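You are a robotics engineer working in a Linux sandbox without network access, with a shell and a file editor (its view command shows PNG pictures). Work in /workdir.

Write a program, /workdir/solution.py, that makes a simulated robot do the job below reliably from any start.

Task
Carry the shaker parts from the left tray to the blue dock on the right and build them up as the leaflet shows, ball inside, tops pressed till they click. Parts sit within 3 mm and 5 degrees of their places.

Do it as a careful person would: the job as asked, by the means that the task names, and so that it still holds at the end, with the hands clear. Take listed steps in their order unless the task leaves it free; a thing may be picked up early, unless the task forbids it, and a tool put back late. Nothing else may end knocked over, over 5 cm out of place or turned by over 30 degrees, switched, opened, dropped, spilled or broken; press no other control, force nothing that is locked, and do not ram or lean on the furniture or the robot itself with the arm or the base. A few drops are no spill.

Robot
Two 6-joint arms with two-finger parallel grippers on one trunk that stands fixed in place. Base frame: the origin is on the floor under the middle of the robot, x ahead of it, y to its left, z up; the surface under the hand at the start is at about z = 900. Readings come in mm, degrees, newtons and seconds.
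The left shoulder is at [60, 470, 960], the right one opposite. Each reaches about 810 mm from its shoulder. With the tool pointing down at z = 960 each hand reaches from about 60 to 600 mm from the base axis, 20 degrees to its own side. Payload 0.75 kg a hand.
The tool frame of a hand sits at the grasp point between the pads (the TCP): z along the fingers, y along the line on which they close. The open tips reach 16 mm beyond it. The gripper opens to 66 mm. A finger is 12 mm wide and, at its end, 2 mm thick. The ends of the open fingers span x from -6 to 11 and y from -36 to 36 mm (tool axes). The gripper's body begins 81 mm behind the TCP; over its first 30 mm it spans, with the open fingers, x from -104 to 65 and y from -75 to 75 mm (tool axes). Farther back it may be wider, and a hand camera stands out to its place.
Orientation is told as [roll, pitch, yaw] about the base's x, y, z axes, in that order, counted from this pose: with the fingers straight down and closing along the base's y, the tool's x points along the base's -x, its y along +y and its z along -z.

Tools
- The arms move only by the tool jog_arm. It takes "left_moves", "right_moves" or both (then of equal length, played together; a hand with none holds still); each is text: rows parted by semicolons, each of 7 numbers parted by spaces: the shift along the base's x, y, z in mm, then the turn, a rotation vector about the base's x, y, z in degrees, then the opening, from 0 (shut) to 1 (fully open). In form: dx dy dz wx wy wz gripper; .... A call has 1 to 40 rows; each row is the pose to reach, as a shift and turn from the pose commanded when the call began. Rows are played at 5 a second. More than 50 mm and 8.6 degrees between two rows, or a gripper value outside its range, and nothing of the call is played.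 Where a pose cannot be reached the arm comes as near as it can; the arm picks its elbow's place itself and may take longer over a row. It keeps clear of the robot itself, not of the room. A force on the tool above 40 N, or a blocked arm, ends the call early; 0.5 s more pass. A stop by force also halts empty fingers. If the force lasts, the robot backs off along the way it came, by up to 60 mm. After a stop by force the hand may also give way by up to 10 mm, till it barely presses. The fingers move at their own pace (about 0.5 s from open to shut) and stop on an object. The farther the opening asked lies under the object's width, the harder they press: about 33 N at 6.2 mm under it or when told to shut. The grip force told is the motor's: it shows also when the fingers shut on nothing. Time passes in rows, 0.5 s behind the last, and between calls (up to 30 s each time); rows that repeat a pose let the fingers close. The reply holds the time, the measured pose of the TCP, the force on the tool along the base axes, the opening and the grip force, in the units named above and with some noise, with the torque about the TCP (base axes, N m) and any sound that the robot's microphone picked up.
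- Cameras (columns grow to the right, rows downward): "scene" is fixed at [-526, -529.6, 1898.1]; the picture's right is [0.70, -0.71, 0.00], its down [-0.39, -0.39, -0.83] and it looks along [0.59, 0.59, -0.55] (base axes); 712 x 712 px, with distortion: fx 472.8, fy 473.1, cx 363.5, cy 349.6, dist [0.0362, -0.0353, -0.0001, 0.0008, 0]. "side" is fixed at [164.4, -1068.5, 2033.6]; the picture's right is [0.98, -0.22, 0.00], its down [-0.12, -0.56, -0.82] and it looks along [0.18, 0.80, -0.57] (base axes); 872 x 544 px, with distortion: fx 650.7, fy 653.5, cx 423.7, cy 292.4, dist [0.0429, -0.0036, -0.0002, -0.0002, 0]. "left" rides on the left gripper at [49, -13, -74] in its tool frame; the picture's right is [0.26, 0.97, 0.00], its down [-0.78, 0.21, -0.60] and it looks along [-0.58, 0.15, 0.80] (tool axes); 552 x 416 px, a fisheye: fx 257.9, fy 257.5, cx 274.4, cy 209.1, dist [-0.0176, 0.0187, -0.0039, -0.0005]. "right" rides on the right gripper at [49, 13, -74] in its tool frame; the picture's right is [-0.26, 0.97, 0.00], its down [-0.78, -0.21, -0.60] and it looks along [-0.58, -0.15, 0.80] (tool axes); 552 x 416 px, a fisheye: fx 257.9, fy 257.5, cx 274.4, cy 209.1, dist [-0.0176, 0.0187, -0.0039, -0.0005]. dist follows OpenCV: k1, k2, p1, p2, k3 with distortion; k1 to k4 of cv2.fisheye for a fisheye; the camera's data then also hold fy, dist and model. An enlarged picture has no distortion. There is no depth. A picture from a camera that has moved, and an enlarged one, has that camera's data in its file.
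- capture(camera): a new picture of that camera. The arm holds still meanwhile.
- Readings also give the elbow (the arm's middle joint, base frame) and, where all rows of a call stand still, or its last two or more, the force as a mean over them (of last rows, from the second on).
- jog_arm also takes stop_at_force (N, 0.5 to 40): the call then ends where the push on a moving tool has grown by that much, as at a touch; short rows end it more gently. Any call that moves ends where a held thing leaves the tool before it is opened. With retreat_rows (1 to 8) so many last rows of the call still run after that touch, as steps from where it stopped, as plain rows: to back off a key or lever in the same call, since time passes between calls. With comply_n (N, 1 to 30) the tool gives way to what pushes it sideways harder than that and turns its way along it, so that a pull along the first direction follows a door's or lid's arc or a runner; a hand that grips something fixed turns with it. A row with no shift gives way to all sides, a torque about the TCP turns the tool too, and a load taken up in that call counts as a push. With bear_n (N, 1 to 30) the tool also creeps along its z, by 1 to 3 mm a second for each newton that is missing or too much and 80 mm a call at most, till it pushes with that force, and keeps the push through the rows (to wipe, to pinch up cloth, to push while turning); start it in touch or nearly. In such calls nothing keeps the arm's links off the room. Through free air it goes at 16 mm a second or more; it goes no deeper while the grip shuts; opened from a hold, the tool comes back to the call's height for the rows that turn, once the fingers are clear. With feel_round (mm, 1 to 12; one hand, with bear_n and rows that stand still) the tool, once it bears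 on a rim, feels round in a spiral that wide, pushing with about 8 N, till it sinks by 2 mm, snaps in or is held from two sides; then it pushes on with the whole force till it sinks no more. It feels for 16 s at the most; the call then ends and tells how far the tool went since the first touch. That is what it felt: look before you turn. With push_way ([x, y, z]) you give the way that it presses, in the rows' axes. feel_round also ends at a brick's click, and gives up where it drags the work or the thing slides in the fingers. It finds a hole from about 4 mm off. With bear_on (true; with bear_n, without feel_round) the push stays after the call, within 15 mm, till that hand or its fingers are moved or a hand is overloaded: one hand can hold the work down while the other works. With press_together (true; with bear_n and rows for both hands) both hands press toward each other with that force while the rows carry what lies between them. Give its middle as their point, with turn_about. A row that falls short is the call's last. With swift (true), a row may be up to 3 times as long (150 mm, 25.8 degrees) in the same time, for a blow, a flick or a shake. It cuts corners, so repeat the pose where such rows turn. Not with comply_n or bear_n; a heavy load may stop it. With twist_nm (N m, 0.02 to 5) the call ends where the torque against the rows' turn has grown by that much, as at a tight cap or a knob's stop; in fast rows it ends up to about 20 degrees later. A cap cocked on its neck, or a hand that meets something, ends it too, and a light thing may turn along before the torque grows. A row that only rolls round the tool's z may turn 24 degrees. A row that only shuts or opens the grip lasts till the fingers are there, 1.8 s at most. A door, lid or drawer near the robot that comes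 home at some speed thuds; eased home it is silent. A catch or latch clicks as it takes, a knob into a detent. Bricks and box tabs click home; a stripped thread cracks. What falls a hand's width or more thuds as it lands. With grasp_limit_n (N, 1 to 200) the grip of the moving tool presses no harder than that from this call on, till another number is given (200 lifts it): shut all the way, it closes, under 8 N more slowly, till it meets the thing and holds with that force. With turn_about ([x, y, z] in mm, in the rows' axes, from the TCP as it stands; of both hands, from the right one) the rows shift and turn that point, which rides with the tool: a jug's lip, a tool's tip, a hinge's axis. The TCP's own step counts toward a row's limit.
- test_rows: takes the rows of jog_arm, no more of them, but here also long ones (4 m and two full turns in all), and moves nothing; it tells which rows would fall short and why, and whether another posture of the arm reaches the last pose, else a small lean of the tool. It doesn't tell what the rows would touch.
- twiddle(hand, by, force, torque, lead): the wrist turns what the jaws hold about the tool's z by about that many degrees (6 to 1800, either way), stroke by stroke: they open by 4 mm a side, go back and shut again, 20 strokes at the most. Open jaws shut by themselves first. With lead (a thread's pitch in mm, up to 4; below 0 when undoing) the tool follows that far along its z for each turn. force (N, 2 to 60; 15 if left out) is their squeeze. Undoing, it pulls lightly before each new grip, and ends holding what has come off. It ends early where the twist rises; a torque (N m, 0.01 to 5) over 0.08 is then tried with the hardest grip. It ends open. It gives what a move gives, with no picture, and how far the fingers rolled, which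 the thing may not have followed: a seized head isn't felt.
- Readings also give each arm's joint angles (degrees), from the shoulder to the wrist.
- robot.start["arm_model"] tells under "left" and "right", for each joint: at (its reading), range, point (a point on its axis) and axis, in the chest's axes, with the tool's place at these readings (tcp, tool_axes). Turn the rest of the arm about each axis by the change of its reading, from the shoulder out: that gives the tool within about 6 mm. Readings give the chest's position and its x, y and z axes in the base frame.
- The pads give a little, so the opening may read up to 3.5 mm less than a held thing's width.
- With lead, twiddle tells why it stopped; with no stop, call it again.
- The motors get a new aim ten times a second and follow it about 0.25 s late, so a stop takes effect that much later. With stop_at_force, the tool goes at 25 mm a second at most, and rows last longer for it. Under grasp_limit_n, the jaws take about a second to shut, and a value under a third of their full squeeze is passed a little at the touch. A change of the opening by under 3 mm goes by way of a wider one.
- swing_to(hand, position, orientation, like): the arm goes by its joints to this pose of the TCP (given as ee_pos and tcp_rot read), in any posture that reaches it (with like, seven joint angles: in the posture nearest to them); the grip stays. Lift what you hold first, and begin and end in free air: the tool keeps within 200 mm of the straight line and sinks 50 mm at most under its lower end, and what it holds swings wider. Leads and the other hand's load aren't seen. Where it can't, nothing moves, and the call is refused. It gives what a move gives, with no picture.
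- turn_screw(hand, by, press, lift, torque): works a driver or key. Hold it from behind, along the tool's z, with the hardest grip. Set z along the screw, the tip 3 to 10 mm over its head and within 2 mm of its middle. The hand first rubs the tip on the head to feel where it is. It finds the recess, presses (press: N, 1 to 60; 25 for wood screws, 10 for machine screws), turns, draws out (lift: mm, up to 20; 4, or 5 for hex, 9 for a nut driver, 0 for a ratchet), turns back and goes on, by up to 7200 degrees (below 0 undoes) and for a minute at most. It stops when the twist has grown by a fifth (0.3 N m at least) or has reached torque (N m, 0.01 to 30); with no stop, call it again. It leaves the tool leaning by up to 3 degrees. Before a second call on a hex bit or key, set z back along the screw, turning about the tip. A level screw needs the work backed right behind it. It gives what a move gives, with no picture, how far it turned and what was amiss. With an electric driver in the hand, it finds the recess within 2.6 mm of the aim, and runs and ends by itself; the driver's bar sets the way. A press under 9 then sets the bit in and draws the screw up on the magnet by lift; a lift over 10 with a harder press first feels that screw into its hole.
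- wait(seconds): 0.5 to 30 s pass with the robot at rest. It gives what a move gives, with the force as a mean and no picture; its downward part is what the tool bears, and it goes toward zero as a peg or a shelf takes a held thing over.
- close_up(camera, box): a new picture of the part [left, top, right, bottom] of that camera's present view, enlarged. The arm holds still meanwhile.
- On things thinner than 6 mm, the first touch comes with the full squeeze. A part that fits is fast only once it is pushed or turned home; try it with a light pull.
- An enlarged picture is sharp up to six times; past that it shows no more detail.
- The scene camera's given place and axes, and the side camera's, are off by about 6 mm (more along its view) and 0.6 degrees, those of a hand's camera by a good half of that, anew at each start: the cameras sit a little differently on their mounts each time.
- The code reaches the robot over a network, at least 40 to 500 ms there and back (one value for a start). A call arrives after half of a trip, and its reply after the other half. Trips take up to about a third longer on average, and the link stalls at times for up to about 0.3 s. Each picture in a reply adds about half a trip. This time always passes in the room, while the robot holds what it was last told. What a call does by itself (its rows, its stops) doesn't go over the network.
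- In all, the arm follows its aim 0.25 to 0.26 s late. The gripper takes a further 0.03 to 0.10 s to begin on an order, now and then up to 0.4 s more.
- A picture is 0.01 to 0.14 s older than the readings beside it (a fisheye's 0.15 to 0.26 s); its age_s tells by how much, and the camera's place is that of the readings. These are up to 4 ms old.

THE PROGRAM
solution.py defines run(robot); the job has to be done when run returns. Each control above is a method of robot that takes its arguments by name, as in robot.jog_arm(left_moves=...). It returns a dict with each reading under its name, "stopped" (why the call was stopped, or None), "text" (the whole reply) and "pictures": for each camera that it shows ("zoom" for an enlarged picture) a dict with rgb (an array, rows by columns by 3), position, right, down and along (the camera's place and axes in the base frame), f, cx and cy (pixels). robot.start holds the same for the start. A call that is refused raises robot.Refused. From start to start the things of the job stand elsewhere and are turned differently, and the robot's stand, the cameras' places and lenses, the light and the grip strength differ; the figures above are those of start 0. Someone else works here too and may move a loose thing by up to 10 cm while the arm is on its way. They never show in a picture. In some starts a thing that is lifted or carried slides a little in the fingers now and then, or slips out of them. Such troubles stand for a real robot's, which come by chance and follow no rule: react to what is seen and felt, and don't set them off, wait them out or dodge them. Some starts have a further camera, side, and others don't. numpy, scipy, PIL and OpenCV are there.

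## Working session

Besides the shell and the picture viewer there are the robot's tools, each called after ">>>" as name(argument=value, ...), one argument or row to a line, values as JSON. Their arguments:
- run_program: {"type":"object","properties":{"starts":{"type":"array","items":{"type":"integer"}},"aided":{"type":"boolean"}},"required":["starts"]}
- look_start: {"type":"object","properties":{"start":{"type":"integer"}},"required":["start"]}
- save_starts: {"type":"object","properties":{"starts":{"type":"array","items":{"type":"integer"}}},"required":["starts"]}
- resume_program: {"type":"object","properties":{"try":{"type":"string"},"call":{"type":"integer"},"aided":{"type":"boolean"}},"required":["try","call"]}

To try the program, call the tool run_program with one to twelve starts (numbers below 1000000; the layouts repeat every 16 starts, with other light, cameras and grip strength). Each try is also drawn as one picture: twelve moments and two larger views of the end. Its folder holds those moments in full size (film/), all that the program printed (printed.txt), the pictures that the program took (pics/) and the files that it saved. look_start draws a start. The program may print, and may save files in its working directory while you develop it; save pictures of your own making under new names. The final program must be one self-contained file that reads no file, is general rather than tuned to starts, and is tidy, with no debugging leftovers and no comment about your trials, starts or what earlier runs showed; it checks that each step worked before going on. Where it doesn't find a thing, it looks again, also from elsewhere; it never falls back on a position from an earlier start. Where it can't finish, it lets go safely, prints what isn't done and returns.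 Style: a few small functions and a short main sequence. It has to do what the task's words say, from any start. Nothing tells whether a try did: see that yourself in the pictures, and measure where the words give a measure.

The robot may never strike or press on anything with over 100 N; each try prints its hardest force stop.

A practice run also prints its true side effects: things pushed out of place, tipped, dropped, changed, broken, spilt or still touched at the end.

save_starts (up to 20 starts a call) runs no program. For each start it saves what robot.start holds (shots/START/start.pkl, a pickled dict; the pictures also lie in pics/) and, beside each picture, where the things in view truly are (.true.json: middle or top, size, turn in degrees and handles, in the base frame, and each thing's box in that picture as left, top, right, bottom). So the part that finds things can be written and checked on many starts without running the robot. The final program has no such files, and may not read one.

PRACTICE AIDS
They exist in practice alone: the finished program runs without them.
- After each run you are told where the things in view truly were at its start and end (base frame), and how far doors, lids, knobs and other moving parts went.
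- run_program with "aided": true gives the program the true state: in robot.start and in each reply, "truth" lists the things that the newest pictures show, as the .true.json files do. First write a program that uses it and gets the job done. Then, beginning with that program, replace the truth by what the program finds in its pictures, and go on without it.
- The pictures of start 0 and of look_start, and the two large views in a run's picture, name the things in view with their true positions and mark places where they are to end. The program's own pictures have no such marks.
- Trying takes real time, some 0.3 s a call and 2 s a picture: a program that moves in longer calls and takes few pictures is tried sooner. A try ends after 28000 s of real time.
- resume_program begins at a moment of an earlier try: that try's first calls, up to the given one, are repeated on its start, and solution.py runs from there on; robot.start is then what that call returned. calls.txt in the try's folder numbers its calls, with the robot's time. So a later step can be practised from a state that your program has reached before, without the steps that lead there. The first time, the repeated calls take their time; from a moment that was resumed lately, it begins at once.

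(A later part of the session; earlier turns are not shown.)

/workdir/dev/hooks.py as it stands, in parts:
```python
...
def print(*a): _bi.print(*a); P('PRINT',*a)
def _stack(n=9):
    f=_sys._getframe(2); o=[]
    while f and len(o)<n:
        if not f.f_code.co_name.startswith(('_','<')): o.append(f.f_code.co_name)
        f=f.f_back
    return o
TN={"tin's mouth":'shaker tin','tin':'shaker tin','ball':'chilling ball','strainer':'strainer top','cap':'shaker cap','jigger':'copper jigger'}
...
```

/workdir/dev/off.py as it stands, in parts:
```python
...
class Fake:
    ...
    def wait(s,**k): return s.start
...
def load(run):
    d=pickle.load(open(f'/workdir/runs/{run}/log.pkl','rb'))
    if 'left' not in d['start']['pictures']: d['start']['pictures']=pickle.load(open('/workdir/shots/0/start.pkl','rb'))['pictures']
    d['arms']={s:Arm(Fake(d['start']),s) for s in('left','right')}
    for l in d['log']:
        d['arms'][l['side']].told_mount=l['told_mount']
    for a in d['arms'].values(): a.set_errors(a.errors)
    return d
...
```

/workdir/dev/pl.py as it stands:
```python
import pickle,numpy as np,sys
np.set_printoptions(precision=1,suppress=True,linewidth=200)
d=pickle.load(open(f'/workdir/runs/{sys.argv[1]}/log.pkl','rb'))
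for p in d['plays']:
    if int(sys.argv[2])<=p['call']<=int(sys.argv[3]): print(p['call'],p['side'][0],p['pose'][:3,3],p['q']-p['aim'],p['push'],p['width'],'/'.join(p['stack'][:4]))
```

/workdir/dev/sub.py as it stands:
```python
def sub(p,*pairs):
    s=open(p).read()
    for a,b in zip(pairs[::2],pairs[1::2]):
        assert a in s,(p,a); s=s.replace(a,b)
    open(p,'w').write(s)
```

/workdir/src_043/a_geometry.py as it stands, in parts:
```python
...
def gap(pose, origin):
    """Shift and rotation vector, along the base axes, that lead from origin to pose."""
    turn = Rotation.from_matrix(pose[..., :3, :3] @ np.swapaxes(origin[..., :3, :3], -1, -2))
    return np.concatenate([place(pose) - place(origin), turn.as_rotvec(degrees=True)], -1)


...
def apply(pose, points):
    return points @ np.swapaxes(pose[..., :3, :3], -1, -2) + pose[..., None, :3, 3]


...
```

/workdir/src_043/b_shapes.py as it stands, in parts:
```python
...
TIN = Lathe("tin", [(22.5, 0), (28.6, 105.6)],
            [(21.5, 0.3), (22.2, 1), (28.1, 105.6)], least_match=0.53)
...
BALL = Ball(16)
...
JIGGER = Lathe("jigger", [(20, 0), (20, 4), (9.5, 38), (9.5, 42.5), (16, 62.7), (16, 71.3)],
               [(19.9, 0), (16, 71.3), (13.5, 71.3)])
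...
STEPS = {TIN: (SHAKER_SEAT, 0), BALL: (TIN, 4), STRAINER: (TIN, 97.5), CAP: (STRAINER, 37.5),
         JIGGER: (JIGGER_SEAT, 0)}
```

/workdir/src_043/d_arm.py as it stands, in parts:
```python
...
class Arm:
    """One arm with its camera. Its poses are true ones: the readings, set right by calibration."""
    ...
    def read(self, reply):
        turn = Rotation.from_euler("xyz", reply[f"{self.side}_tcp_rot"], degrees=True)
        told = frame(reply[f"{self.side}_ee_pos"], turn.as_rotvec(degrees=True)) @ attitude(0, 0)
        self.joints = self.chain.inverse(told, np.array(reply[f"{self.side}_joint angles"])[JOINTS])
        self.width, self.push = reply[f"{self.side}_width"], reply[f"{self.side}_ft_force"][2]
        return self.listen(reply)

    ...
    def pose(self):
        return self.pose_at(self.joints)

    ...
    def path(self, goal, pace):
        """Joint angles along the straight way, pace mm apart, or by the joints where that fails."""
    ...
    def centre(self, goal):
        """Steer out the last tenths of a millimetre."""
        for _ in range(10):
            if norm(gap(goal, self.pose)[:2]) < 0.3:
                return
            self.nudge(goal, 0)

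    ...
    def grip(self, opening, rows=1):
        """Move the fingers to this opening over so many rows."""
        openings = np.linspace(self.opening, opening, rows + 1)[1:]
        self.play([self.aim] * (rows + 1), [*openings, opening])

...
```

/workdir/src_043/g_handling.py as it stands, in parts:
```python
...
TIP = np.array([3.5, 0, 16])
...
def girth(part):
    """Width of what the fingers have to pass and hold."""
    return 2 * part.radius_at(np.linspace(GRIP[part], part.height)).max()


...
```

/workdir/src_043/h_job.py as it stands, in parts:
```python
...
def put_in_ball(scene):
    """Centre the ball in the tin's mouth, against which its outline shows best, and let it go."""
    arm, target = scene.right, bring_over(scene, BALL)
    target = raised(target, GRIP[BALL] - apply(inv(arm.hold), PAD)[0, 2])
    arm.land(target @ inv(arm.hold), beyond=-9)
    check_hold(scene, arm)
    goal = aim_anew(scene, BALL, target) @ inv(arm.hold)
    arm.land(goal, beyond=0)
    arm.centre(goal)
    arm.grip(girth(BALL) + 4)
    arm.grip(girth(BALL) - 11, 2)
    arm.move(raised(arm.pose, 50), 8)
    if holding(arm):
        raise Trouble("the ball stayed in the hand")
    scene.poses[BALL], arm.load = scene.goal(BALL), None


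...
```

```bash
cd /workdir && python dev/pl.py 041_start8028 492 497 && cat > solution.py <<'E'
def run(robot):
    s=robot.start; print(s['clock'],s['right_ee_pos'],s['right_width'],s['right_gripper_force'],s.get('heard'))
    for k in range(3):
        r=robot.close_up(camera='right',box=[176,108,376,308])
        print(r.get('clock'),[(t['centre'],t['tilt'],t['yaw']) for t in r['truth'] if t['name'] in('chilling ball','shaker tin')],r.get('heard'))
    s=robot.wait(seconds=1); print(s['clock'],s['right_ee_pos'],s['right_width'],s['right_gripper_force'],s.get('heard'))
    r=robot.close_up(camera='right',box=[176,108,376,308])
    print([(t['centre'],t['tilt'],t['yaw']) for t in r['truth'] if t['name'] in('chilling ball','shaker tin')])
E
```

```text
492 r [ 385.4 -333.9 1026.3] [-0.3 -0.3 -0.3  0.5  0.7 -0.6] 0.9 30.4 nudge/centre/put_in_ball/install
493 r [ 385.3 -333.7 1026.2] [-0.3 -0.3 -0.3  0.5  0.7 -0.6] -0.1 30.4 nudge/centre/put_in_ball/install
494 r [ 385.2 -333.8 1026.1] [-0.3 -0.3 -0.2  0.5  0.6 -0.6] 0.9 30.4 nudge/centre/put_in_ball/install
495 r [ 385.4 -334.2 1026. ] [-0.4 -0.3 -0.3  0.6  0.6 -0.8] 4.1 31.6 grip/put_in_ball/install/persist
496 r [ 385.5 -334.4 1025.9] [-0.4 -0.3 -0.3  0.5  0.7 -0.7] 1.1 30.1 grip/put_in_ball/install/persist
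497 r [ 384.5 -333.9 1074.1] [-0.4 -0.2  0.2  0.5  0.6 -0.4] -4.7 30.1 follow/move/put_in_ball/install
```

>>> resume_program(
  try="043_start9607",
  call=327,
  aided=true,
)

```text
start 9607: the program ran to its end; ended at 449 s after 5 calls; force stops 0; side effects: none; picture: runs/045_start9607/film.png
truly, at the start (base frame, mm): shaker tin middle [442.0, 135.0, 957.0], turned 178.0 degrees; chilling ball middle [566.0, 285.0, 916.0], turned -116.0 degrees; copper jigger middle [379.0, 320.0, 939.0], turned -178.0 degrees; strainer top middle [355.0, 150.0, 930.0], turned -91.0 degrees; shaker cap middle [532.0, 179.0, 911.0], turned 161.0 degrees; drying tray middle [392.0, 240.0, 906.0], turned -91.0 degrees; plastic cup middle [400.0, 460.0, 944.0], turned -90.0 degrees; lane three send button middle [607.0, -80.0, 902.0], slid to -0.0 (shut 0.0, open 2.0); plastic cup middle [510.0, 460.0, 944.0], turned 10.0 degrees; lane two send button middle [621.0, 152.0, 902.0], slid to -0.0 (shut 0.0, open 2.0); plastic cup middle [360.0, 560.0, 944.0], turned 60.0 degrees; shaker dock middle [420.0, -420.0, 920.0], turned -90.0 degrees
truly, at the end (base frame, mm): shaker tin middle [421.0, -388.0, 969.0], turned 112.0 degrees; chilling ball middle [423.0, -392.0, 936.0], turned 157.0 degrees; copper jigger middle [379.0, 320.0, 939.0], turned -178.0 degrees; strainer top middle [355.0, 150.0, 930.0], turned -91.0 degrees; shaker cap middle [532.0, 179.0, 911.0], turned 161.0 degrees; shaker dock middle [420.0, -420.0, 920.0], turned -90.0 degrees; lane four send button middle [611.0, -311.0, 902.0], slid to -0.0 (shut 0.0, open 2.0); lane five send button middle [629.0, -544.0, 902.0], slid to -0.0 (shut 0.0, open 2.0); plastic cup middle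 [400.0, 460.0, 944.0], turned -90.0 degrees; plastic cup middle [360.0, 560.0, 944.0], turned 60.0 degrees; plastic cup middle [470.0, 550.0, 944.0], turned -40.0 degrees; leaflet middle [744.0, -185.0, 1033.0], turned -92.0 degrees; lane three send button middle [607.0, -80.0, 902.0], slid to -0.0 (shut 0.0, open 2.0); plastic cup middle [510.0, 460.0, 944.0], turned 10.0 degrees; drying tray middle [392.0, 240.0, 906.0], turned -91.0 degrees; tall glass middle [400.0, 690.0, 975.0], turned -90.0 degrees
truly, parts that move: lane three send button slides from 0 (shut) to 2 (open) mm: -0 at the start, -0 to -0 on the way, -0 at the end; lane two send button slides from 0 (shut) to 2 (open) mm: -0 at the start, -0 to -0 on the way, -0 at the end; lane four send button slides from 0 (shut) to 2 (open) mm: -0 at the start, -0 to -0 on the way, -0 at the end; lane five send button slides from 0 (shut) to 2 (open) mm: -0 at the start, -0 to -0 on the way, -0 at the end; lane one send button slides from 0 (shut) to 2 (open) mm: -0 at the start, -0 to -0 on the way, -0 at the end
446.1 [422.5, -388.8, 1028.2] 35.4 0.1 None
None [([421.0, -388.0, 969.0], 0, 112.0), ([423.0, -392.0, 936.0], 26, 157.0)] None
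None [([421.0, -388.0, 969.0], 0, 112.0), ([423.0, -392.0, 936.0], 26, 157.0)] None
None [([421.0, -388.0, 969.0], 0, 112.0), ([423.0, -392.0, 936.0], 26, 157.0)] None
448.4 [422.2, -388.7, 1027.7] 35.4 0.1 None
[([421.0, -388.0, 969.0], 0, 112.0), ([423.0, -392.0, 936.0], 26, 157.0)]
```

```bash
cd /workdir && echo 0 > dev/mode.txt && cat > solution.py <<'E'
def run(robot):
    m=int(open('/workdir/dev/mode.txt').read())
    try: open('/workdir/dev/mode.txt','w').write(str(m+1))
    except Exception as e: print(e)
    def S(s): print(s['clock'],s['right_ee_pos'],s['right_width'],s['right_gripper_force'],s.get('heard'))
    def T():
        r=robot.close_up(camera='right',box=[176,108,376,308])
        print([(t['centre'],t['tilt'],t['yaw']) for t in r['truth'] if t['name'] in('chilling ball',)])
    def G(*w): S(robot.jog_arm(right_moves='; '.join(f'0 0 0 0 0 0 {x/66:.3f}' for x in w)))
    S(robot.start); print('mode',m)
    if m==0: G(36,36)
    if m==1: T(); S(robot.wait(seconds=1)); G(36,36)
    if m==2: G(42,42)
    if m==3: G(24,27,30,32,34,36,36)
    T()
E
```

```text
(no output)
```

>>> resume_program(
  try="043_start9607",
  call=326,
  aided=true,
)

```text
start 9607: the program ran to its end; ended at 446 s after 2 calls; force stops 0; side effects: none; picture: runs/046_start9607/film.png
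truly, at the start (base frame, mm): shaker tin middle [442.0, 135.0, 957.0], turned 178.0 degrees; chilling ball middle [566.0, 285.0, 916.0], turned -116.0 degrees; copper jigger middle [379.0, 320.0, 939.0], turned -178.0 degrees; strainer top middle [355.0, 150.0, 930.0], turned -91.0 degrees; shaker cap middle [532.0, 179.0, 911.0], turned 161.0 degrees; drying tray middle [392.0, 240.0, 906.0], turned -91.0 degrees; plastic cup middle [400.0, 460.0, 944.0], turned -90.0 degrees; lane three send button middle [607.0, -80.0, 902.0], slid to -0.0 (shut 0.0, open 2.0); plastic cup middle [510.0, 460.0, 944.0], turned 10.0 degrees; lane two send button middle [621.0, 152.0, 902.0], slid to -0.0 (shut 0.0, open 2.0); plastic cup middle [360.0, 560.0, 944.0], turned 60.0 degrees; shaker dock middle [420.0, -420.0, 920.0], turned -90.0 degrees
truly, at the end (base frame, mm): shaker tin middle [421.0, -388.0, 969.0], turned 112.0 degrees; chilling ball middle [423.0, -392.0, 936.0], turned 157.0 degrees; copper jigger middle [379.0, 320.0, 939.0], turned -178.0 degrees; strainer top middle [355.0, 150.0, 930.0], turned -91.0 degrees; shaker cap middle [532.0, 179.0, 911.0], turned 161.0 degrees; shaker dock middle [420.0, -420.0, 920.0], turned -90.0 degrees; lane four send button middle [611.0, -311.0, 902.0], slid to -0.0 (shut 0.0, open 2.0); lane five send button middle [629.0, -544.0, 902.0], slid to -0.0 (shut 0.0, open 2.0); plastic cup middle [400.0, 460.0, 944.0], turned -90.0 degrees; plastic cup middle [360.0, 560.0, 944.0], turned 60.0 degrees; plastic cup middle [470.0, 550.0, 944.0], turned -40.0 degrees; leaflet middle [744.0, -185.0, 1033.0], turned -92.0 degrees; lane three send button middle [607.0, -80.0, 902.0], slid to -0.0 (shut 0.0, open 2.0); plastic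 cup middle [510.0, 460.0, 944.0], turned 10.0 degrees; drying tray middle [392.0, 240.0, 906.0], turned -91.0 degrees; tall glass middle [400.0, 690.0, 975.0], turned -90.0 degrees
truly, parts that move: lane three send button slides from 0 (shut) to 2 (open) mm: -0 at the start, -0 to -0 on the way, -0 at the end; lane two send button slides from 0 (shut) to 2 (open) mm: -0 at the start, -0 to -0 on the way, -0 at the end; lane four send button slides from 0 (shut) to 2 (open) mm: -0 at the start, -0 to -0 on the way, -0 at the end; lane five send button slides from 0 (shut) to 2 (open) mm: -0 at the start, -0 to -0 on the way, -0 at the end; lane one send button slides from 0 (shut) to 2 (open) mm: -0 at the start, -0 to -0 on the way, -0 at the end
444.9 [422.4, -388.4, 1028.8] 30.8 21.6 None
mode 0
446.1 [422.4, -388.7, 1028.4] 35.7 0.2 None
[([423.0, -392.0, 936.0], 26, 157.0)]
```

>>> resume_program(
  try="043_start9607",
  call=326,
  aided=true,
)

```text
start 9607: the program ran to its end; ended at 448 s after 4 calls; force stops 0; side effects: sk tin is still touched; picture: runs/047_start9607/film.png
truly, at the start (base frame, mm): shaker tin middle [442.0, 135.0, 957.0], turned 178.0 degrees; chilling ball middle [566.0, 285.0, 916.0], turned -116.0 degrees; copper jigger middle [379.0, 320.0, 939.0], turned -178.0 degrees; strainer top middle [355.0, 150.0, 930.0], turned -91.0 degrees; shaker cap middle [532.0, 179.0, 911.0], turned 161.0 degrees; drying tray middle [392.0, 240.0, 906.0], turned -91.0 degrees; plastic cup middle [400.0, 460.0, 944.0], turned -90.0 degrees; lane three send button middle [607.0, -80.0, 902.0], slid to -0.0 (shut 0.0, open 2.0); plastic cup middle [510.0, 460.0, 944.0], turned 10.0 degrees; lane two send button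 middle [621.0, 152.0, 902.0], slid to -0.0 (shut 0.0, open 2.0); plastic cup middle [360.0, 560.0, 944.0], turned 60.0 degrees; shaker dock middle [420.0, -420.0, 920.0], turned -90.0 degrees
truly, at the end (base frame, mm): shaker tin middle [421.0, -388.0, 969.0], turned 111.0 degrees; chilling ball middle [420.0, -387.0, 936.0], turned 158.0 degrees; copper jigger middle [379.0, 320.0, 939.0], turned -178.0 degrees; strainer top middle [355.0, 150.0, 930.0], turned -91.0 degrees; shaker cap middle [532.0, 179.0, 911.0], turned 161.0 degrees; shaker dock middle [420.0, -420.0, 920.0], turned -90.0 degrees; lane four send button middle [611.0, -311.0, 902.0], slid to -0.0 (shut 0.0, open 2.0); lane five send button middle [629.0, -544.0, 902.0], slid to -0.0 (shut 0.0, open 2.0); plastic cup middle [400.0, 460.0, 944.0], turned -90.0 degrees; plastic cup middle [360.0, 560.0, 944.0], turned 60.0 degrees; plastic cup middle [470.0, 550.0, 944.0], turned -40.0 degrees; leaflet middle [744.0, -185.0, 1033.0], turned -92.0 degrees; lane three send button middle [607.0, -80.0, 902.0], slid to -0.0 (shut 0.0, open 2.0); plastic cup middle [510.0, 460.0, 944.0], turned 10.0 degrees; drying tray middle [392.0, 240.0, 906.0], turned -91.0 degrees; tall glass middle [400.0, 690.0, 975.0], turned -90.0 degrees
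truly, parts that move: lane three send button slides from 0 (shut) to 2 (open) mm: -0 at the start, -0 to -0 on the way, -0 at the end; lane two send button slides from 0 (shut) to 2 (open) mm: -0 at the start, -0 to -0 on the way, -0 at the end; lane four send button slides from 0 (shut) to 2 (open) mm: -0 at the start, -0 to -0 on the way, -0 at the end; lane five send button slides from 0 (shut) to 2 (open) mm: -0 at the start, -0 to -0 on the way, -0 at the end
444.9 [422.4, -388.4, 1028.8] 30.8 21.6 None
mode 1
[([421.0, -388.0, 1017.0], 2, 157.0)]
446.7 [422.5, -388.4, 1028.2] 30.8 21.7 None
447.8 [422.4, -388.5, 1028.0] 35.6 0.0 None
[([420.0, -387.0, 936.0], 3, 158.0)]
```

```bash
cd /workdir && grep -n "TIN.height *-" src_*/*.py | cut -c1-170; grep -h "HEARD" runs/*/out.txt | grep -v snap | cut -c1-150 | sed 's/^\[[0-9]*\] //; s/\] \[.*/]/' | sort | uniq -c | sort -rn | head -20; cat > dev/ball9.py <<'E'
import pickle,sys,os,re,numpy as np
for run in sorted(os.listdir('runs')):
    if not re.match(sys.argv[1],run) or not os.path.exists(f'runs/{run}/log.pkl'): continue
    d=pickle.load(open(f'runs/{run}/log.pkl','rb'))
    G=[p for p in d['plays'] if p['stack'][:2]==['grip','put_in_ball']][::2]
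    for g in G:
        l=[l for l in d['log'] if l['call']<g['call']][-1]; n=[l for l in d['log'] if l['call']>g['call']][0]
        t={o['name']:o for o in l['truth']}; u={o['name']:o for o in n['truth']}
        pre=[p for p in d['plays'] if p['call']<g['call']][-1]
        b=(pre['pose']@np.linalg.inv(l['pose'])@[*t['chilling ball']['centre'],1])[:3]-[*t['shaker tin']['centre'][:2],0]
        print(run[9:],b.round(1),g['width'],g['push']-pre['push'] and round(g['push']-pre['push'],1),np.subtract(u['chilling ball']['centre'],u['shaker tin']['centre'])[:2] if 'shaker tin' in u and 'chilling ball' in u else '',end=' | ')
E
python dev/ball9.py '04[014]'
```

```text
src_018/h_job.py:9:    return place(scene.poses[base] @ frame(UP * (TIN.height - 14 if part is BALL else height)))
src_027/h_job.py:9:    return place(scene.poses[base] @ frame(UP * (TIN.height - 20 if part is BALL else height)))
src_031/h_job.py:9:    return place(scene.poses[base] @ frame(UP * (TIN.height - 19 if part is BALL else height)))
src_033/h_job.py:9:    return place(scene.poses[base] @ frame(UP * (TIN.height - 19 if part is BALL else height)))
src_043/h_job.py:9:    return place(scene.poses[base] @ frame(UP * (TIN.height - 19 if part is BALL else height)))
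      2 HEARD thud jog_arm ['play', 'grip', 'put_in_ball', 'install', 'build', 'run', 'run']
      1 HEARD thud jog_arm ['play', 'grip', 'put_in_ball', 'install']
      1 HEARD thud jog_arm ['play', 'follow', 'travel', 'set_down']
      1 HEARD thud jog_arm ['play', 'follow', 'travel', 'park']
      1 HEARD thud jog_arm ['play', 'follow', 'travel', 'bring_over']
      1 HEARD thud jog_arm ['play', 'follow', 'move', 'bring_over']
7201 [-3.0000e-01  3.0000e-01  1.0131e+03] 36.3 -0.9 [0. 0.] | 7210 [-2.0000e-01 -5.0000e-01  1.0111e+03] 35.2 2.1 [ 0. -1.] | 8015 [ 7.0000e-01 -1.0000e-01  1.0122e+03] 33.5 -0.2 [1. 0.] | 8026 [1.2000e+00 9.0000e-01 1.0157e+03] 35.5 -1.0 [1. 1.] | 8030 [-2.0000e-01  5.0000e-01  1.0173e+03] 34.4 2.0 [0. 1.] | 8049 [-9.0000e-01 -0.0000e+00  1.0173e+03] 35.4 -1.5 [0. 0.] | 8056 [-4.000e-01  8.000e-01  1.016e+03] 35.1 0.9 [0. 1.] | 8062 [-1.0000e+00  5.0000e-01  1.0136e+03] 32.3 -1.8 [-1.  0.] | 8073 [-6.0000e-01  4.0000e-01  1.0134e+03] 35.1 1.8 [-1.  0.] | 8088 [-5.0000e-01  6.0000e-01  1.0127e+03] 33.3 0.5 [0. 0.] | 8003 [-1.1000e+00  6.0000e-01  1.0156e+03] 36.3 -0.3 [-1.  1.] | 8005 [ 7.000e-01 -0.000e+00  1.013e+03] 34.4 1.1 [0. 0.] | 8013 [-4.0000e-01  1.0000e-01  1.0187e+03] 35.2 1.6 [0. 0.] | 8018 [-3.000e-01  1.500e+00  1.013e+03] 34.4 -2.0 [0. 1.] | 8028 [4.0000e-01 6.0000e-01 1.0125e+03] 31.6 3.2 [-57. 166.] | 8028 [-4.0000e-01 -5.0000e-01  1.0165e+03] 35.9 4.8 [1. 0.] | 8032 [2.0000e-01 6.0000e-01 1.0186e+03] 34.2 -1.8 [0. 0.] | 8038 [-3.6000e+00  1.0000e-01  1.0207e+03] 35.5 -1.7 [-4.  0.] | 8047 [-7.0000e-01 -5.0000e-01  1.0184e+03] 35.1 3.4 [0. 0.] | 8052 [2.0000e-01 8.0000e-01 1.0176e+03] 35.2 2.8 [0. 0.] | 8054 [-5.0000e-01  1.0000e-01  1.0148e+03] 35.4 0.9 [0. 0.] | 8097 [ 2.0000e-01 -4.0000e-01  1.0134e+03] 34.8 4.4 [0. 0.] | 9607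 [-1.1000e+00 -2.0000e-01  1.0188e+03] 35.5 -0.1 [-1.  0.] | 9608 [-3.0000e-01  7.0000e-01  1.0133e+03] 33.9 5.7 [0. 0.] | 9609 [-9.0000e-01  6.0000e-01  1.0194e+03] 35.1 2.6 [-1.  0.] | 9611 [-7.0000e-01 -7.0000e-01  1.0132e+03] 34.9 1.5 [0. 0.] | 
```

```bash
cd /workdir && grep -l "thud.*put_in_ball" runs/*/out.txt; sed -i '1a np.set_printoptions(precision=1,suppress=True)' dev/ball9.py; sed -i "s/        t={o\['name'\]:o for o in l\['truth'\]}; u/        if not any(o['name']=='chilling ball' and o['centre'][1]<-200 for o in l['truth'] or []) or not any(o['name']=='shaker tin' for o in l['truth']): continue\n&/; s/print(run\[9:\]/print(run[:4]+run[9:]/" dev/ball9.py; python dev/ball9.py '0[12]' 2>&1 | cut -c1-4500
```

```text
runs/018_start1/out.txt
runs/018_start2/out.txt
runs/033_start6400/out.txt
Traceback (most recent call last):
  File "/workdir/dev/ball9.py", line 6, in <module>
    G=[p for p in d['plays'] if p['stack'][:2]==['grip','put_in_ball']][::2]
                  ~^^^^^^^^^
KeyError: 'plays'
```

```bash
cd /workdir && sed -i "s/for p in d\['plays'\] if p\['stack'\]\[:2\]/for p in d.get('plays',[]) if p['stack'][:2]/" dev/ball9.py; python dev/ball9.py '01[0-9]|02[0-2]|033' 2>&1 | cut -c1-3000; grep -B8 -A3 "thud" runs/033_start6400/out.txt | cut -c1-200
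```

```text
Traceback (most recent call last):
  File "/workdir/dev/ball9.py", line 6, in <module>
    G=[p for p in d.get('plays',[]) if p['stack'][:2]==['grip','put_in_ball']][::2]
                                       ~^^^^^^^^^
KeyError: 'stack'
[279] pick ('right', 'ball', 'tilt 10 width 30.6')
[279] placing lean 0 tilt 10
[283]   #72 r aim_anew/bring_over tin's mouth 0.84 d [ 0.25  0.24 -0.44 -0.04  0.35] at [ 427.6 -330.8  968.8] lean 0.6 ([421.0, -338.0, 969.0], 0)
[286]   #73 r check_hold/bring_over ball 0.89 d [-1.09  0.04  1.31 -0.   -0.  ] at [ 426.7 -331.  1056.6] lean 0.0 ([419.0, -338.0, 1056.0], 2)
[300] landed [-0.11 -0.15  8.54] 3.1
[302]   #74 r check_hold/put_in_ball ball 0.94 d [-0.5   0.06 -0.3  -0.   -0.  ] at [ 427.4 -330.8 1030.8] lean 0.2 ([420.0, -337.0, 1030.0], 2)
[304]   #75 r aim_anew/put_in_ball tin's mouth 0.87 d [-0.43 -0.23  0.16  0.01 -0.01] at [ 427.2 -331.   969. ] lean 0.6 ([421.0, -338.0, 969.0], 0)
[310] landed [ 0.04  0.01 -0.13] 1.8
[311] HEARD thud jog_arm ['play', 'grip', 'put_in_ball', 'install'] [0.8, 1.0, 2.1]
[317]   #76 r seen_at_goal/verify ball 0.98 d [ 2.09  0.15  0.29 -0.    0.  ] at [ 428.9 -330.9  936.5] lean 0.6 ([421.0, -338.0, 936.0], 1)
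[317] seen_at_goal ('ball', True)
[317] install ('ball', 438.1)
```

```bash
cd /workdir && cat > dev/ball9.py <<'E'
import pickle,sys,os,re,numpy as np
np.set_printoptions(precision=1,suppress=True,linewidth=200)
R=[]
for run in sorted(os.listdir('runs')):
    if not re.match(sys.argv[1],run) or not os.path.exists(f'runs/{run}/log.pkl'): continue
    d=pickle.load(open(f'runs/{run}/log.pkl','rb'))
    for g in [p for p in d['plays'] if p['stack'][:2]==['grip','put_in_ball']][::2]:
        L=[l for l in d['log'] if l['call']<g['call']]; m=[l for l in L if l.get('items',[[0]])[0][0]=="tin's mouth"][-1]; l=[l for l in L if l.get('items',[[0]])[0][0]=="ball"][-1]
        n=[l for l in d['log'] if l['call']>g['call']][0]
        t={o['name']:o for o in l['truth']}; u={o['name']:o for o in n['truth']}
        pre=[p for p in d['plays'] if p['call']<g['call']][-1]
        b=(pre['pose']@np.linalg.inv(l['pose'])@[*t['chilling ball']['centre'],1])[:3]
        hold=(np.linalg.inv(l['pose'])@l['items'][0][1]@[0,0,16,1])[:3]
        rim=(np.linalg.inv(pre['pose'])@m['items'][0][1]@[0,0,105.6,1])[:3]
        R.append((g['width'],run[9:],'ball z %.1f'%b[2],'ball in tool',hold,'rim in tool',rim,'tilt %.0f'%np.degrees(np.arccos(-pre['pose'][2,2]))))
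for r in sorted(R,key=lambda r:r[0]): print(*r)
E
python dev/ball9.py '04[014]'
```

```text
31.6 8028 ball z 1012.2 ball in tool [ 6.1  0.1 12.2] rim in tool [ 6.2 -0.   3.7] tilt 1
32.3 8062 ball z 1013.3 ball in tool [ 4.4 -0.1 12.3] rim in tool [ 2.5 -0.4  5.3] tilt 15
33.3 8088 ball z 1012.4 ball in tool [ 3.1  0.2 12.6] rim in tool [ 3.1 -0.   3.9] tilt 1
33.5 8015 ball z 1013.0 ball in tool [ 4.5  0.1 12.6] rim in tool [4.6 0.2 4.2] tilt 1
33.9 9608 ball z 1013.0 ball in tool [ 4.8  0.1 13. ] rim in tool [4.8 0.1 5.1] tilt 0
34.2 8032 ball z 1018.5 ball in tool [ 4.8  0.1 10.5] rim in tool [4.4 0.1 8.1] tilt 12
34.4 8030 ball z 1016.8 ball in tool [ 3.7 -0.1 10.8] rim in tool [ 2.6 -0.2  7.1] tilt 16
34.4 8005 ball z 1012.7 ball in tool [ 4.6  0.1 14.3] rim in tool [3.1 0.2 6. ] tilt 12
34.4 8018 ball z 1012.9 ball in tool [ 3.4  0.  12.7] rim in tool [ 3.8 -0.1  4.4] tilt 2
34.8 8097 ball z 1014.4 ball in tool [ 5.1  0.2 12.5] rim in tool [3.6 0.1 5.7] tilt 13
34.9 9611 ball z 1013.0 ball in tool [ 4.1 -0.1 12.9] rim in tool [4.  0.1 5.2] tilt 1
35.1 8056 ball z 1015.6 ball in tool [ 3.9 -0.2 11.6] rim in tool [ 4.  -0.4  6.2] tilt 0
35.1 8073 ball z 1014.0 ball in tool [ 3.3 -0.  14.1] rim in tool [ 2.1 -0.2  7.1] tilt 10
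35.1 8047 ball z 1018.0 ball in tool [ 3.4 -0.1  8.5] rim in tool [ 3.1 -0.1  5.5] tilt 1
35.1 9609 ball z 1019.2 ball in tool [3.  0.1 9.9] rim in tool [ 2.6 -0.1  9. ] tilt 12
35.2 7210 ball z 1011.9 ball in tool [ 5.7 -0.1 14.5] rim in tool [4.5 1.  4.8] tilt 7
35.2 8013 ball z 1019.4 ball in tool [3.2 0.1 9. ] rim in tool [2.9 0.1 7.5] tilt 9
35.2 8052 ball z 1017.2 ball in tool [ 4.3  0.1 10.6] rim in tool [ 3.2 -0.   7.7] tilt 15
35.4 8049 ball z 1016.9 ball in tool [ 4.1  0.2 11.4] rim in tool [3.1 0.1 7.6] tilt 10
35.4 8054 ball z 1014.5 ball in tool [ 4.2 -0.2 12.4] rim in tool [ 4.  -0.3  5.8] tilt 1
35.5 8026 ball z 1015.6 ball in tool [ 3.1 -0.  11. ] rim in tool [ 3.7 -0.5  5.4] tilt 8
35.5 8038 ball z 1020.6 ball in tool [-0.1 -1.  15. ] rim in tool [ 0.1 -1.1 10.8] tilt 1
35.5 9607 ball z 1019.4 ball in tool [ 2.4 -0.  10.8] rim in tool [ 1.8 -0.1  8.5] tilt 10
35.9 8028 ball z 1016.1 ball in tool [ 3.7  0.2 10.4] rim in tool [3.7 0.1 6.1] tilt 0
36.3 7201 ball z 1013.0 ball in tool [ 5.2  0.5 14.8] rim in tool [4.1 0.4 6.8] tilt 11
36.3 8003 ball z 1016.4 ball in tool [ 4.6 -0.  12.5] rim in tool [ 4.3 -0.3  5.5] tilt 1
```

```bash
cd /workdir && cat dev/sub.py && python - <<'E'
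import sys; sys.path[:0]=['dev']
from sub import sub
sub('src/h_job.py','TIN.height - 19','TIN.height - 18','arm.grip(girth(BALL) + 4)','arm.grip(girth(BALL) + 3)')
sub('src/d_arm.py','''        """Steer out the last tenths of a millimetre."""
        for _ in range(10):
            if norm(gap(goal, self.pose)[:2]) < 0.3:
''','''        """Steer out the last tenths of a millimetre, as long as the hand does not sag meanwhile."""
        for _ in range(10):
            miss = gap(goal, self.pose)
            if norm(miss[:2]) < 0.3 or miss[2] > 1.5:
''')
E
cat > dev/expstep.py <<'E'


# ======== development: the truth after each step near the shaker
_play2=Arm.play
def _pl2(self,*a,**k):
    _play2(self,*a,**k); st=_stack()
    if self.side=='right' and self.load not in(TIN,JIGGER) and ('put_on' in st or 'tamp' in st) and 'travel' not in st and 'settle' not in st and self.pose[2,3]>1040:
        t={o['name']:o for o in self.robot.close_up(camera='right',box=[260,200,280,220])['truth']}
        if 'chilling ball' in t and t['chilling ball']['centre'][1]<-200:
            OUT.setdefault('steps',[]).append((CALLS[0],st[:5],self.load and self.load.name,apply(self.pose,TIP)[0],self.push,{n:(*t[n]['centre'],t[n]['tilt'],t[n]['yaw']) for n in TN.values() if n in t}))
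del STEPS[JIGGER]
E
bash dev/build.sh fast dev/expstep.py
```

```text
def sub(p,*pairs):
    s=open(p).read()
    for a,b in zip(pairs[::2],pairs[1::2]):
        assert a in s,(p,a); s=s.replace(a,b)
    open(p,'w').write(s)
```

>>> run_program(
  starts=[9608,9609,9611,7201,8088,7210],
  aided=true,
)

```text
start 9608: the program ran to its end; ended at 657 s after 541 calls; force stops 0; side effects: none; picture: runs/048_start9608/film.png
truly, at the start (base frame, mm): shaker tin middle [522.0, 101.0, 953.0], turned 84.0 degrees; chilling ball middle [429.0, 315.0, 920.0], turned 92.0 degrees; copper jigger middle [384.0, 204.0, 939.0], turned 165.0 degrees; strainer top middle [307.0, 154.0, 930.0], turned -96.0 degrees; shaker cap middle [514.0, 290.0, 911.0], turned 132.0 degrees; plastic cup middle [350.0, 510.0, 944.0], turned -90.0 degrees; drying tray middle [352.0, 239.0, 906.0], turned -96.0 degrees; plastic cup middle [460.0, 510.0, 944.0], turned 10.0 degrees; shaker dock middle [370.0, -370.0, 920.0], turned -90.0 degrees; plastic cup middle [420.0, 600.0, 944.0], turned -40.0 degrees; plastic cup middle [310.0, 610.0, 944.0], turned 60.0 degrees; lane one send button middle [600.0, 437.0, 902.0], slid to -0.0 (shut 0.0, open 2.0); lane two send button middle [571.0, 202.0, 902.0], slid to -0.0 (shut 0.0, open 2.0); jigger middle [550.0, 630.0, 944.0], turned -90.0 degrees; lane five send button middle [579.0, -494.0, 902.0], slid to -0.0 (shut 0.0, open 2.0); sponge middle [320.0, -810.0, 916.0]
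truly, at the end (base frame, mm): shaker tin middle [371.0, -337.0, 969.0], turned 27.0 degrees; chilling ball middle [367.0, -338.0, 936.0], turned -1.0 degrees; copper jigger middle [384.0, 204.0, 939.0], turned 165.0 degrees; strainer top middle [371.0, -337.0, 1039.0], turned -149.0 degrees; shaker cap middle [371.0, -337.0, 1062.0], turned 44.0 degrees; plastic cup middle [350.0, 510.0, 944.0], turned -90.0 degrees; shaker dock middle [370.0, -370.0, 920.0], turned -90.0 degrees; plastic cup middle [310.0, 610.0, 944.0], turned 60.0 degrees; plastic cup middle [460.0, 510.0, 944.0], turned 10.0 degrees; plastic cup middle [420.0, 600.0, 944.0], turned -40.0 degrees; drying tray middle [352.0, 239.0, 906.0], turned -96.0 degrees; tall glass middle [350.0, 740.0, 975.0], turned -90.0 degrees; lid middle [530.0, 750.0, 1129.0], turned -70.0 degrees
truly, parts that move: lane one send button slides from 0 (shut) to 2 (open) mm: -0 at the start, -0 to -0 on the way, -0 at the end; lane two send button slides from 0 (shut) to 2 (open) mm: -0 at the start, -0 to -0 on the way, -0 at the end; lane five send button slides from 0 (shut) to 2 (open) mm: -0 at the start, -0 to -0 on the way, -0 at the end; lane three send button slides from 0 (shut) to 2 (open) mm: -0 at the start, -0 to -0 on the way, -0 at the end; lane four send button slides from 0 (shut) to 2 (open) mm: -0 at the start, -0 to -0 on the way, -0 at the end
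Mishap: the tin does not show where it was expected.
The shaker is built.

start 9609: the program ran to its end; ended at 737 s after 571 calls; force stops 0; side effects: none; picture: runs/048_start9609/film.png
truly, at the start (base frame, mm): shaker tin middle [543.0, 366.0, 953.0], turned 15.0 degrees; chilling ball middle [444.0, 314.0, 921.0], turned -93.0 degrees; copper jigger middle [410.0, 173.0, 939.0], turned 179.0 degrees; strainer top middle [331.0, 205.0, 930.0], turned 93.0 degrees; shaker cap middle [422.0, 89.0, 911.0], turned -171.0 degrees; drying tray middle [394.0, 272.0, 906.0], turned -93.0 degrees; plastic cup middle [400.0, 510.0, 944.0], turned -90.0 degrees; plastic cup middle [510.0, 510.0, 944.0], turned 10.0 degrees; lane two send button middle [621.0, 202.0, 902.0], slid to -0.0 (shut 0.0, open 2.0); lane three send button middle [607.0, -30.0, 902.0], slid to -0.0 (shut 0.0, open 2.0); plastic cup middle [360.0, 610.0, 944.0], turned 60.0 degrees; shaker dock middle [420.0, -370.0, 920.0], turned -90.0 degrees; plastic cup middle [470.0, 600.0, 944.0], turned -40.0 degrees; lane four send button middle [611.0, -262.0, 902.0], slid to -0.0 (shut 0.0, open 2.0)
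truly, at the end (base frame, mm): shaker tin middle [421.0, -338.0, 969.0], turned -78.0 degrees; chilling ball middle [420.0, -338.0, 936.0], turned -178.0 degrees; copper jigger middle [410.0, 173.0, 939.0], turned 179.0 degrees; strainer top middle [421.0, -338.0, 1039.0], turned 45.0 degrees; shaker cap middle [421.0, -338.0, 1062.0], turned 124.0 degrees; plastic cup middle [400.0, 510.0, 944.0], turned -90.0 degrees; plastic cup middle [360.0, 610.0, 944.0], turned 60.0 degrees; shaker dock middle [420.0, -370.0, 920.0], turned -90.0 degrees; drying tray middle [394.0, 272.0, 906.0], turned -93.0 degrees; plastic cup middle [510.0, 510.0, 944.0], turned 10.0 degrees; plastic cup middle [470.0, 600.0, 944.0], turned -40.0 degrees; tall glass middle [400.0, 740.0, 975.0], turned -90.0 degrees
truly, parts that move: lane two send button slides from 0 (shut) to 2 (open) mm: -0 at the start, -0 to -0 on the way, -0 at the end; lane three send button slides from 0 (shut) to 2 (open) mm: -0 at the start, -0 to -0 on the way, -0 at the end; lane four send button slides from 0 (shut) to 2 (open) mm: -0 at the start, -0 to -0 on the way, -0 at the end; lane one send button slides from 0 (shut) to 2 (open) mm: -0 at the start, -0 to -0 on the way, -0 at the end; shaker lid turns from 0 (shut) to 100 (open) degrees: 100 at the start, 100 to 100 on the way, 100 at the end; lane five send button slides from 0 (shut) to 2 (open) mm: -0 at the start, -0 to -0 on the way, -0 at the end
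Mishap: the tin is not in the right hand.
Mishap: the right arm was stopped: stopped in row 1 (right hand): the held thing left the tool; the commanded pose is now the measured one.
Mishap: the tin does not show where it was expected.
The shaker is built.

start 9611: the program ran to its end; ended at 731 s after 548 calls; force stops 0; side effects: none; picture: runs/048_start9611/film.png
truly, at the start (base frame, mm): shaker tin middle [324.0, 387.0, 957.0], turned 34.0 degrees; chilling ball middle [524.0, 407.0, 916.0], turned -58.0 degrees; copper jigger middle [319.0, 70.0, 935.0], turned -126.0 degrees; strainer top middle [313.0, 270.0, 930.0], turned 103.0 degrees; shaker cap middle [418.0, 314.0, 915.0], turned -22.0 degrees; drying tray middle [346.0, 341.0, 906.0], turned -90.0 degrees; shaker dock middle [370.0, -320.0, 920.0], turned -90.0 degrees; plastic cup middle [350.0, 560.0, 944.0], turned -90.0 degrees; sponge middle [320.0, -760.0, 916.0]; lane five send button middle [579.0, -444.0, 902.0], slid to -0.0 (shut 0.0, open 2.0); plastic cup middle [460.0, 560.0, 944.0], turned 10.0 degrees; lane two send button middle [571.0, 252.0, 902.0], slid to -0.0 (shut 0.0, open 2.0); plastic cup middle [310.0, 660.0, 944.0], turned 60.0 degrees; plastic cup middle [420.0, 650.0, 944.0], turned -40.0 degrees; lane four send button middle [561.0, -211.0, 902.0], slid to -0.0 (shut 0.0, open 2.0)
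truly, at the end (base frame, mm): shaker tin middle [370.0, -287.0, 969.0], turned -31.0 degrees; chilling ball middle [373.0, -289.0, 936.0], turned -87.0 degrees; copper jigger middle [319.0, 70.0, 935.0], turned -126.0 degrees; strainer top middle [370.0, -287.0, 1039.0], turned 57.0 degrees; shaker cap middle [370.0, -287.0, 1062.0], turned -49.0 degrees; plastic cup middle [350.0, 560.0, 944.0], turned -90.0 degrees; drying tray middle [346.0, 341.0, 906.0], turned -90.0 degrees; shaker dock middle [370.0, -320.0, 920.0], turned -90.0 degrees; plastic cup middle [310.0, 660.0, 944.0], turned 60.0 degrees; plastic cup middle [460.0, 560.0, 944.0], turned 10.0 degrees; plastic cup middle [420.0, 650.0, 944.0], turned -40.0 degrees; sponge middle [320.0, -760.0, 916.0]; lane five send button middle [579.0, -444.0, 902.0], slid to -0.0 (shut 0.0, open 2.0)
truly, parts that move: lane five send button slides from 0 (shut) to 2 (open) mm: -0 at the start, -0 to -0 on the way, -0 at the end; lane two send button slides from 0 (shut) to 2 (open) mm: -0 at the start, -0 to -0 on the way, -0 at the end; lane four send button slides from 0 (shut) to 2 (open) mm: -0 at the start, -0 to -0 on the way, -0 at the end; lane three send button slides from 0 (shut) to 2 (open) mm: -0 at the start, -0 to -0 on the way, -0 at the end; lane one send button slides from 0 (shut) to 2 (open) mm: -0 at the start, -0 to -0 on the way, -0 at the end; shaker lid turns from 0 (shut) to 100 (open) degrees: 100 at the start, 100 to 100 on the way, 100 at the end
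Mishap: the cap does not show where it was expected.
The shaker is built.

start 7201: the program ran to its end; ended at 778 s after 529 calls; force stops 0; side effects: none; picture: runs/048_start7201/film.png
truly, at the start (base frame, mm): shaker tin middle [588.0, 390.0, 953.0], turned 57.0 degrees; chilling ball middle [487.0, 454.0, 920.0], turned 18.0 degrees; copper jigger middle [537.0, 42.0, 935.0], turned 157.0 degrees; strainer top middle [447.0, 254.0, 930.0], turned -135.0 degrees; shaker cap middle [376.0, 454.0, 915.0], turned 140.0 degrees; drying tray middle [447.0, 341.0, 906.0], turned -90.0 degrees; plastic cup middle [450.0, 560.0, 944.0], turned -90.0 degrees; plastic cup middle [560.0, 560.0, 944.0], turned 10.0 degrees; plastic cup middle [410.0, 660.0, 944.0], turned 60.0 degrees; shaker dock middle [470.0, -320.0, 920.0], turned -90.0 degrees; plastic cup middle [520.0, 650.0, 944.0], turned -40.0 degrees; sponge middle [420.0, -760.0, 916.0]; lane two send button middle [671.0, 252.0, 902.0], slid to -0.0 (shut 0.0, open 2.0); lane one send button middle [700.0, 487.0, 902.0], slid to -0.0 (shut 0.0, open 2.0); tall glass middle [450.0, 790.0, 975.0], turned -90.0 degrees
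truly, at the end (base frame, mm): shaker tin middle [471.0, -288.0, 969.0], turned -9.0 degrees; chilling ball middle [472.0, -288.0, 936.0], turned -147.0 degrees; copper jigger middle [537.0, 42.0, 935.0], turned 157.0 degrees; strainer top middle [471.0, -288.0, 1039.0], turned 177.0 degrees; shaker cap middle [471.0, -288.0, 1062.0], turned -103.0 degrees; plastic cup middle [450.0, 560.0, 944.0], turned -90.0 degrees; drying tray middle [447.0, 341.0, 906.0], turned -90.0 degrees; shaker dock middle [470.0, -320.0, 920.0], turned -90.0 degrees; plastic cup middle [410.0, 660.0, 944.0], turned 60.0 degrees; plastic cup middle [560.0, 560.0, 944.0], turned 10.0 degrees; plastic cup middle [520.0, 650.0, 944.0], turned -40.0 degrees
truly, parts that move: lane two send button slides from 0 (shut) to 2 (open) mm: -0 at the start, -0 to -0 on the way, -0 at the end; lane one send button slides from 0 (shut) to 2 (open) mm: -0 at the start, -0 to -0 on the way, -0 at the end; lane three send button slides from 0 (shut) to 2 (open) mm: -0 at the start, -0 to -0 on the way, -0 at the end; shaker lid turns from 0 (shut) to 100 (open) degrees: 100 at the start, 100 to 100 on the way, 100 at the end; lane four send button slides from 0 (shut) to 2 (open) mm: -0 at the start, -0 to -0 on the way, -0 at the end; lane five send button slides from 0 (shut) to 2 (open) mm: -0 at the start, -0 to -0 on the way, -0 at the end
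The shaker is built.

start 8088: the program ran to its end; ended at 676 s after 507 calls; force stops 0; side effects: none; picture: runs/048_start8088/film.png
truly, at the start (base frame, mm): shaker tin middle [522.0, 101.0, 953.0], turned 84.0 degrees; chilling ball middle [429.0, 315.0, 920.0], turned 92.0 degrees; copper jigger middle [384.0, 204.0, 939.0], turned 165.0 degrees; strainer top middle [307.0, 154.0, 930.0], turned -96.0 degrees; shaker cap middle [514.0, 290.0, 911.0], turned 132.0 degrees; drying tray middle [352.0, 239.0, 906.0], turned -96.0 degrees; shaker dock middle [370.0, -370.0, 920.0], turned -90.0 degrees; plastic cup middle [350.0, 510.0, 944.0], turned -90.0 degrees; plastic cup middle [460.0, 510.0, 944.0], turned 10.0 degrees; lane two send button middle [571.0, 202.0, 902.0], slid to -0.0 (shut 0.0, open 2.0); lane five send button middle [579.0, -494.0, 902.0], slid to -0.0 (shut 0.0, open 2.0); plastic cup middle [310.0, 610.0, 944.0], turned 60.0 degrees; plastic cup middle [420.0, 600.0, 944.0], turned -40.0 degrees; sponge middle [320.0, -810.0, 916.0]; lane four send button middle [561.0, -261.0, 902.0], slid to -0.0 (shut 0.0, open 2.0); lane one send button middle [600.0, 437.0, 902.0], slid to -0.0 (shut 0.0, open 2.0)
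truly, at the end (base frame, mm): shaker tin middle [371.0, -338.0, 969.0], turned 22.0 degrees; chilling ball middle [372.0, -338.0, 936.0], turned -3.0 degrees; copper jigger middle [384.0, 204.0, 939.0], turned 165.0 degrees; strainer top middle [371.0, -338.0, 1039.0], turned -142.0 degrees; shaker cap middle [371.0, -338.0, 1062.0], turned 48.0 degrees; plastic cup middle [350.0, 510.0, 944.0], turned -90.0 degrees; shaker dock middle [370.0, -370.0, 920.0], turned -90.0 degrees; plastic cup middle [310.0, 610.0, 944.0], turned 60.0 degrees; plastic cup middle [460.0, 510.0, 944.0], turned 10.0 degrees; plastic cup middle [420.0, 600.0, 944.0], turned -40.0 degrees; drying tray middle [352.0, 239.0, 906.0], turned -96.0 degrees; tall glass middle [350.0, 740.0, 975.0], turned -90.0 degrees; lid middle [530.0, 750.0, 1129.0], turned -70.0 degrees
truly, parts that move: lane two send button slides from 0 (shut) to 2 (open) mm: -0 at the start, -0 to -0 on the way, -0 at the end; lane five send button slides from 0 (shut) to 2 (open) mm: -0 at the start, -0 to -0 on the way, -0 at the end; lane four send button slides from 0 (shut) to 2 (open) mm: -0 at the start, -0 to -0 on the way, -0 at the end; lane one send button slides from 0 (shut) to 2 (open) mm: -0 at the start, -0 to -0 on the way, -0 at the end; lane three send button slides from 0 (shut) to 2 (open) mm: -0 at the start, -0 to -0 on the way, -0 at the end
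The shaker is built.

start 7210: the program ran to its end; ended at 761 s after 572 calls; force stops 0; side effects: none; picture: runs/048_start7210/film.png
truly, at the start (base frame, mm): shaker tin middle [475.0, 257.0, 957.0], turned -111.0 degrees; chilling ball middle [574.0, 243.0, 920.0], turned 158.0 degrees; copper jigger middle [553.0, 13.0, 935.0], turned 98.0 degrees; strainer top middle [418.0, 80.0, 930.0], turned -111.0 degrees; shaker cap middle [513.0, 143.0, 915.0], turned -161.0 degrees; tall glass middle [450.0, 640.0, 975.0], turned -90.0 degrees; plastic cup middle [410.0, 510.0, 944.0], turned 60.0 degrees; lid middle [630.0, 650.0, 1129.0], turned -70.0 degrees; orange juice bottle middle [630.0, 650.0, 1016.0], turned -70.0 degrees; plastic cup middle [520.0, 500.0, 944.0], turned -40.0 degrees; drying tray middle [483.0, 152.0, 906.0], turned -111.0 degrees; plastic cup middle [450.0, 410.0, 944.0], turned -90.0 degrees; jigger middle [650.0, 530.0, 944.0], turned -90.0 degrees; lane three send button middle [657.0, -130.0, 902.0], slid to -0.0 (shut 0.0, open 2.0); plastic cup middle [560.0, 410.0, 944.0], turned 10.0 degrees
truly, at the end (base frame, mm): shaker tin middle [471.0, -438.0, 969.0], turned -159.0 degrees; chilling ball middle [474.0, -438.0, 936.0], turned 1.0 degrees; copper jigger middle [553.0, 13.0, 935.0], turned 98.0 degrees; strainer top middle [471.0, -438.0, 1039.0], turned -138.0 degrees; shaker cap middle [471.0, -438.0, 1062.0], turned 135.0 degrees; plastic cup middle [410.0, 510.0, 944.0], turned 60.0 degrees; plastic cup middle [450.0, 410.0, 944.0], turned -90.0 degrees; shaker dock middle [470.0, -470.0, 920.0], turned -90.0 degrees; tall glass middle [450.0, 640.0, 975.0], turned -90.0 degrees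; plastic cup middle [520.0, 500.0, 944.0], turned -40.0 degrees; plastic cup middle [560.0, 410.0, 944.0], turned 10.0 degrees; lid middle [630.0, 650.0, 1129.0], turned -70.0 degrees
truly, parts that move: lane three send button slides from 0 (shut) to 2 (open) mm: -0 at the start, -0 to -0 on the way, -0 at the end; lane two send button slides from 0 (shut) to 2 (open) mm: -0 at the start, -0 to -0 on the way, -0 at the end; lane one send button slides from 0 (shut) to 2 (open) mm: -0 at the start, -0 to -0 on the way, -0 at the end; lane four send button slides from 0 (shut) to 2 (open) mm: -0 at the start, -0 to -0 on the way, -0 at the end; lane five send button slides from 0 (shut) to 2 (open) mm: -0 at the start, -0 to -0 on the way, -0 at the end
Mishap: the tin does not show where it was expected.
The shaker is built.
```

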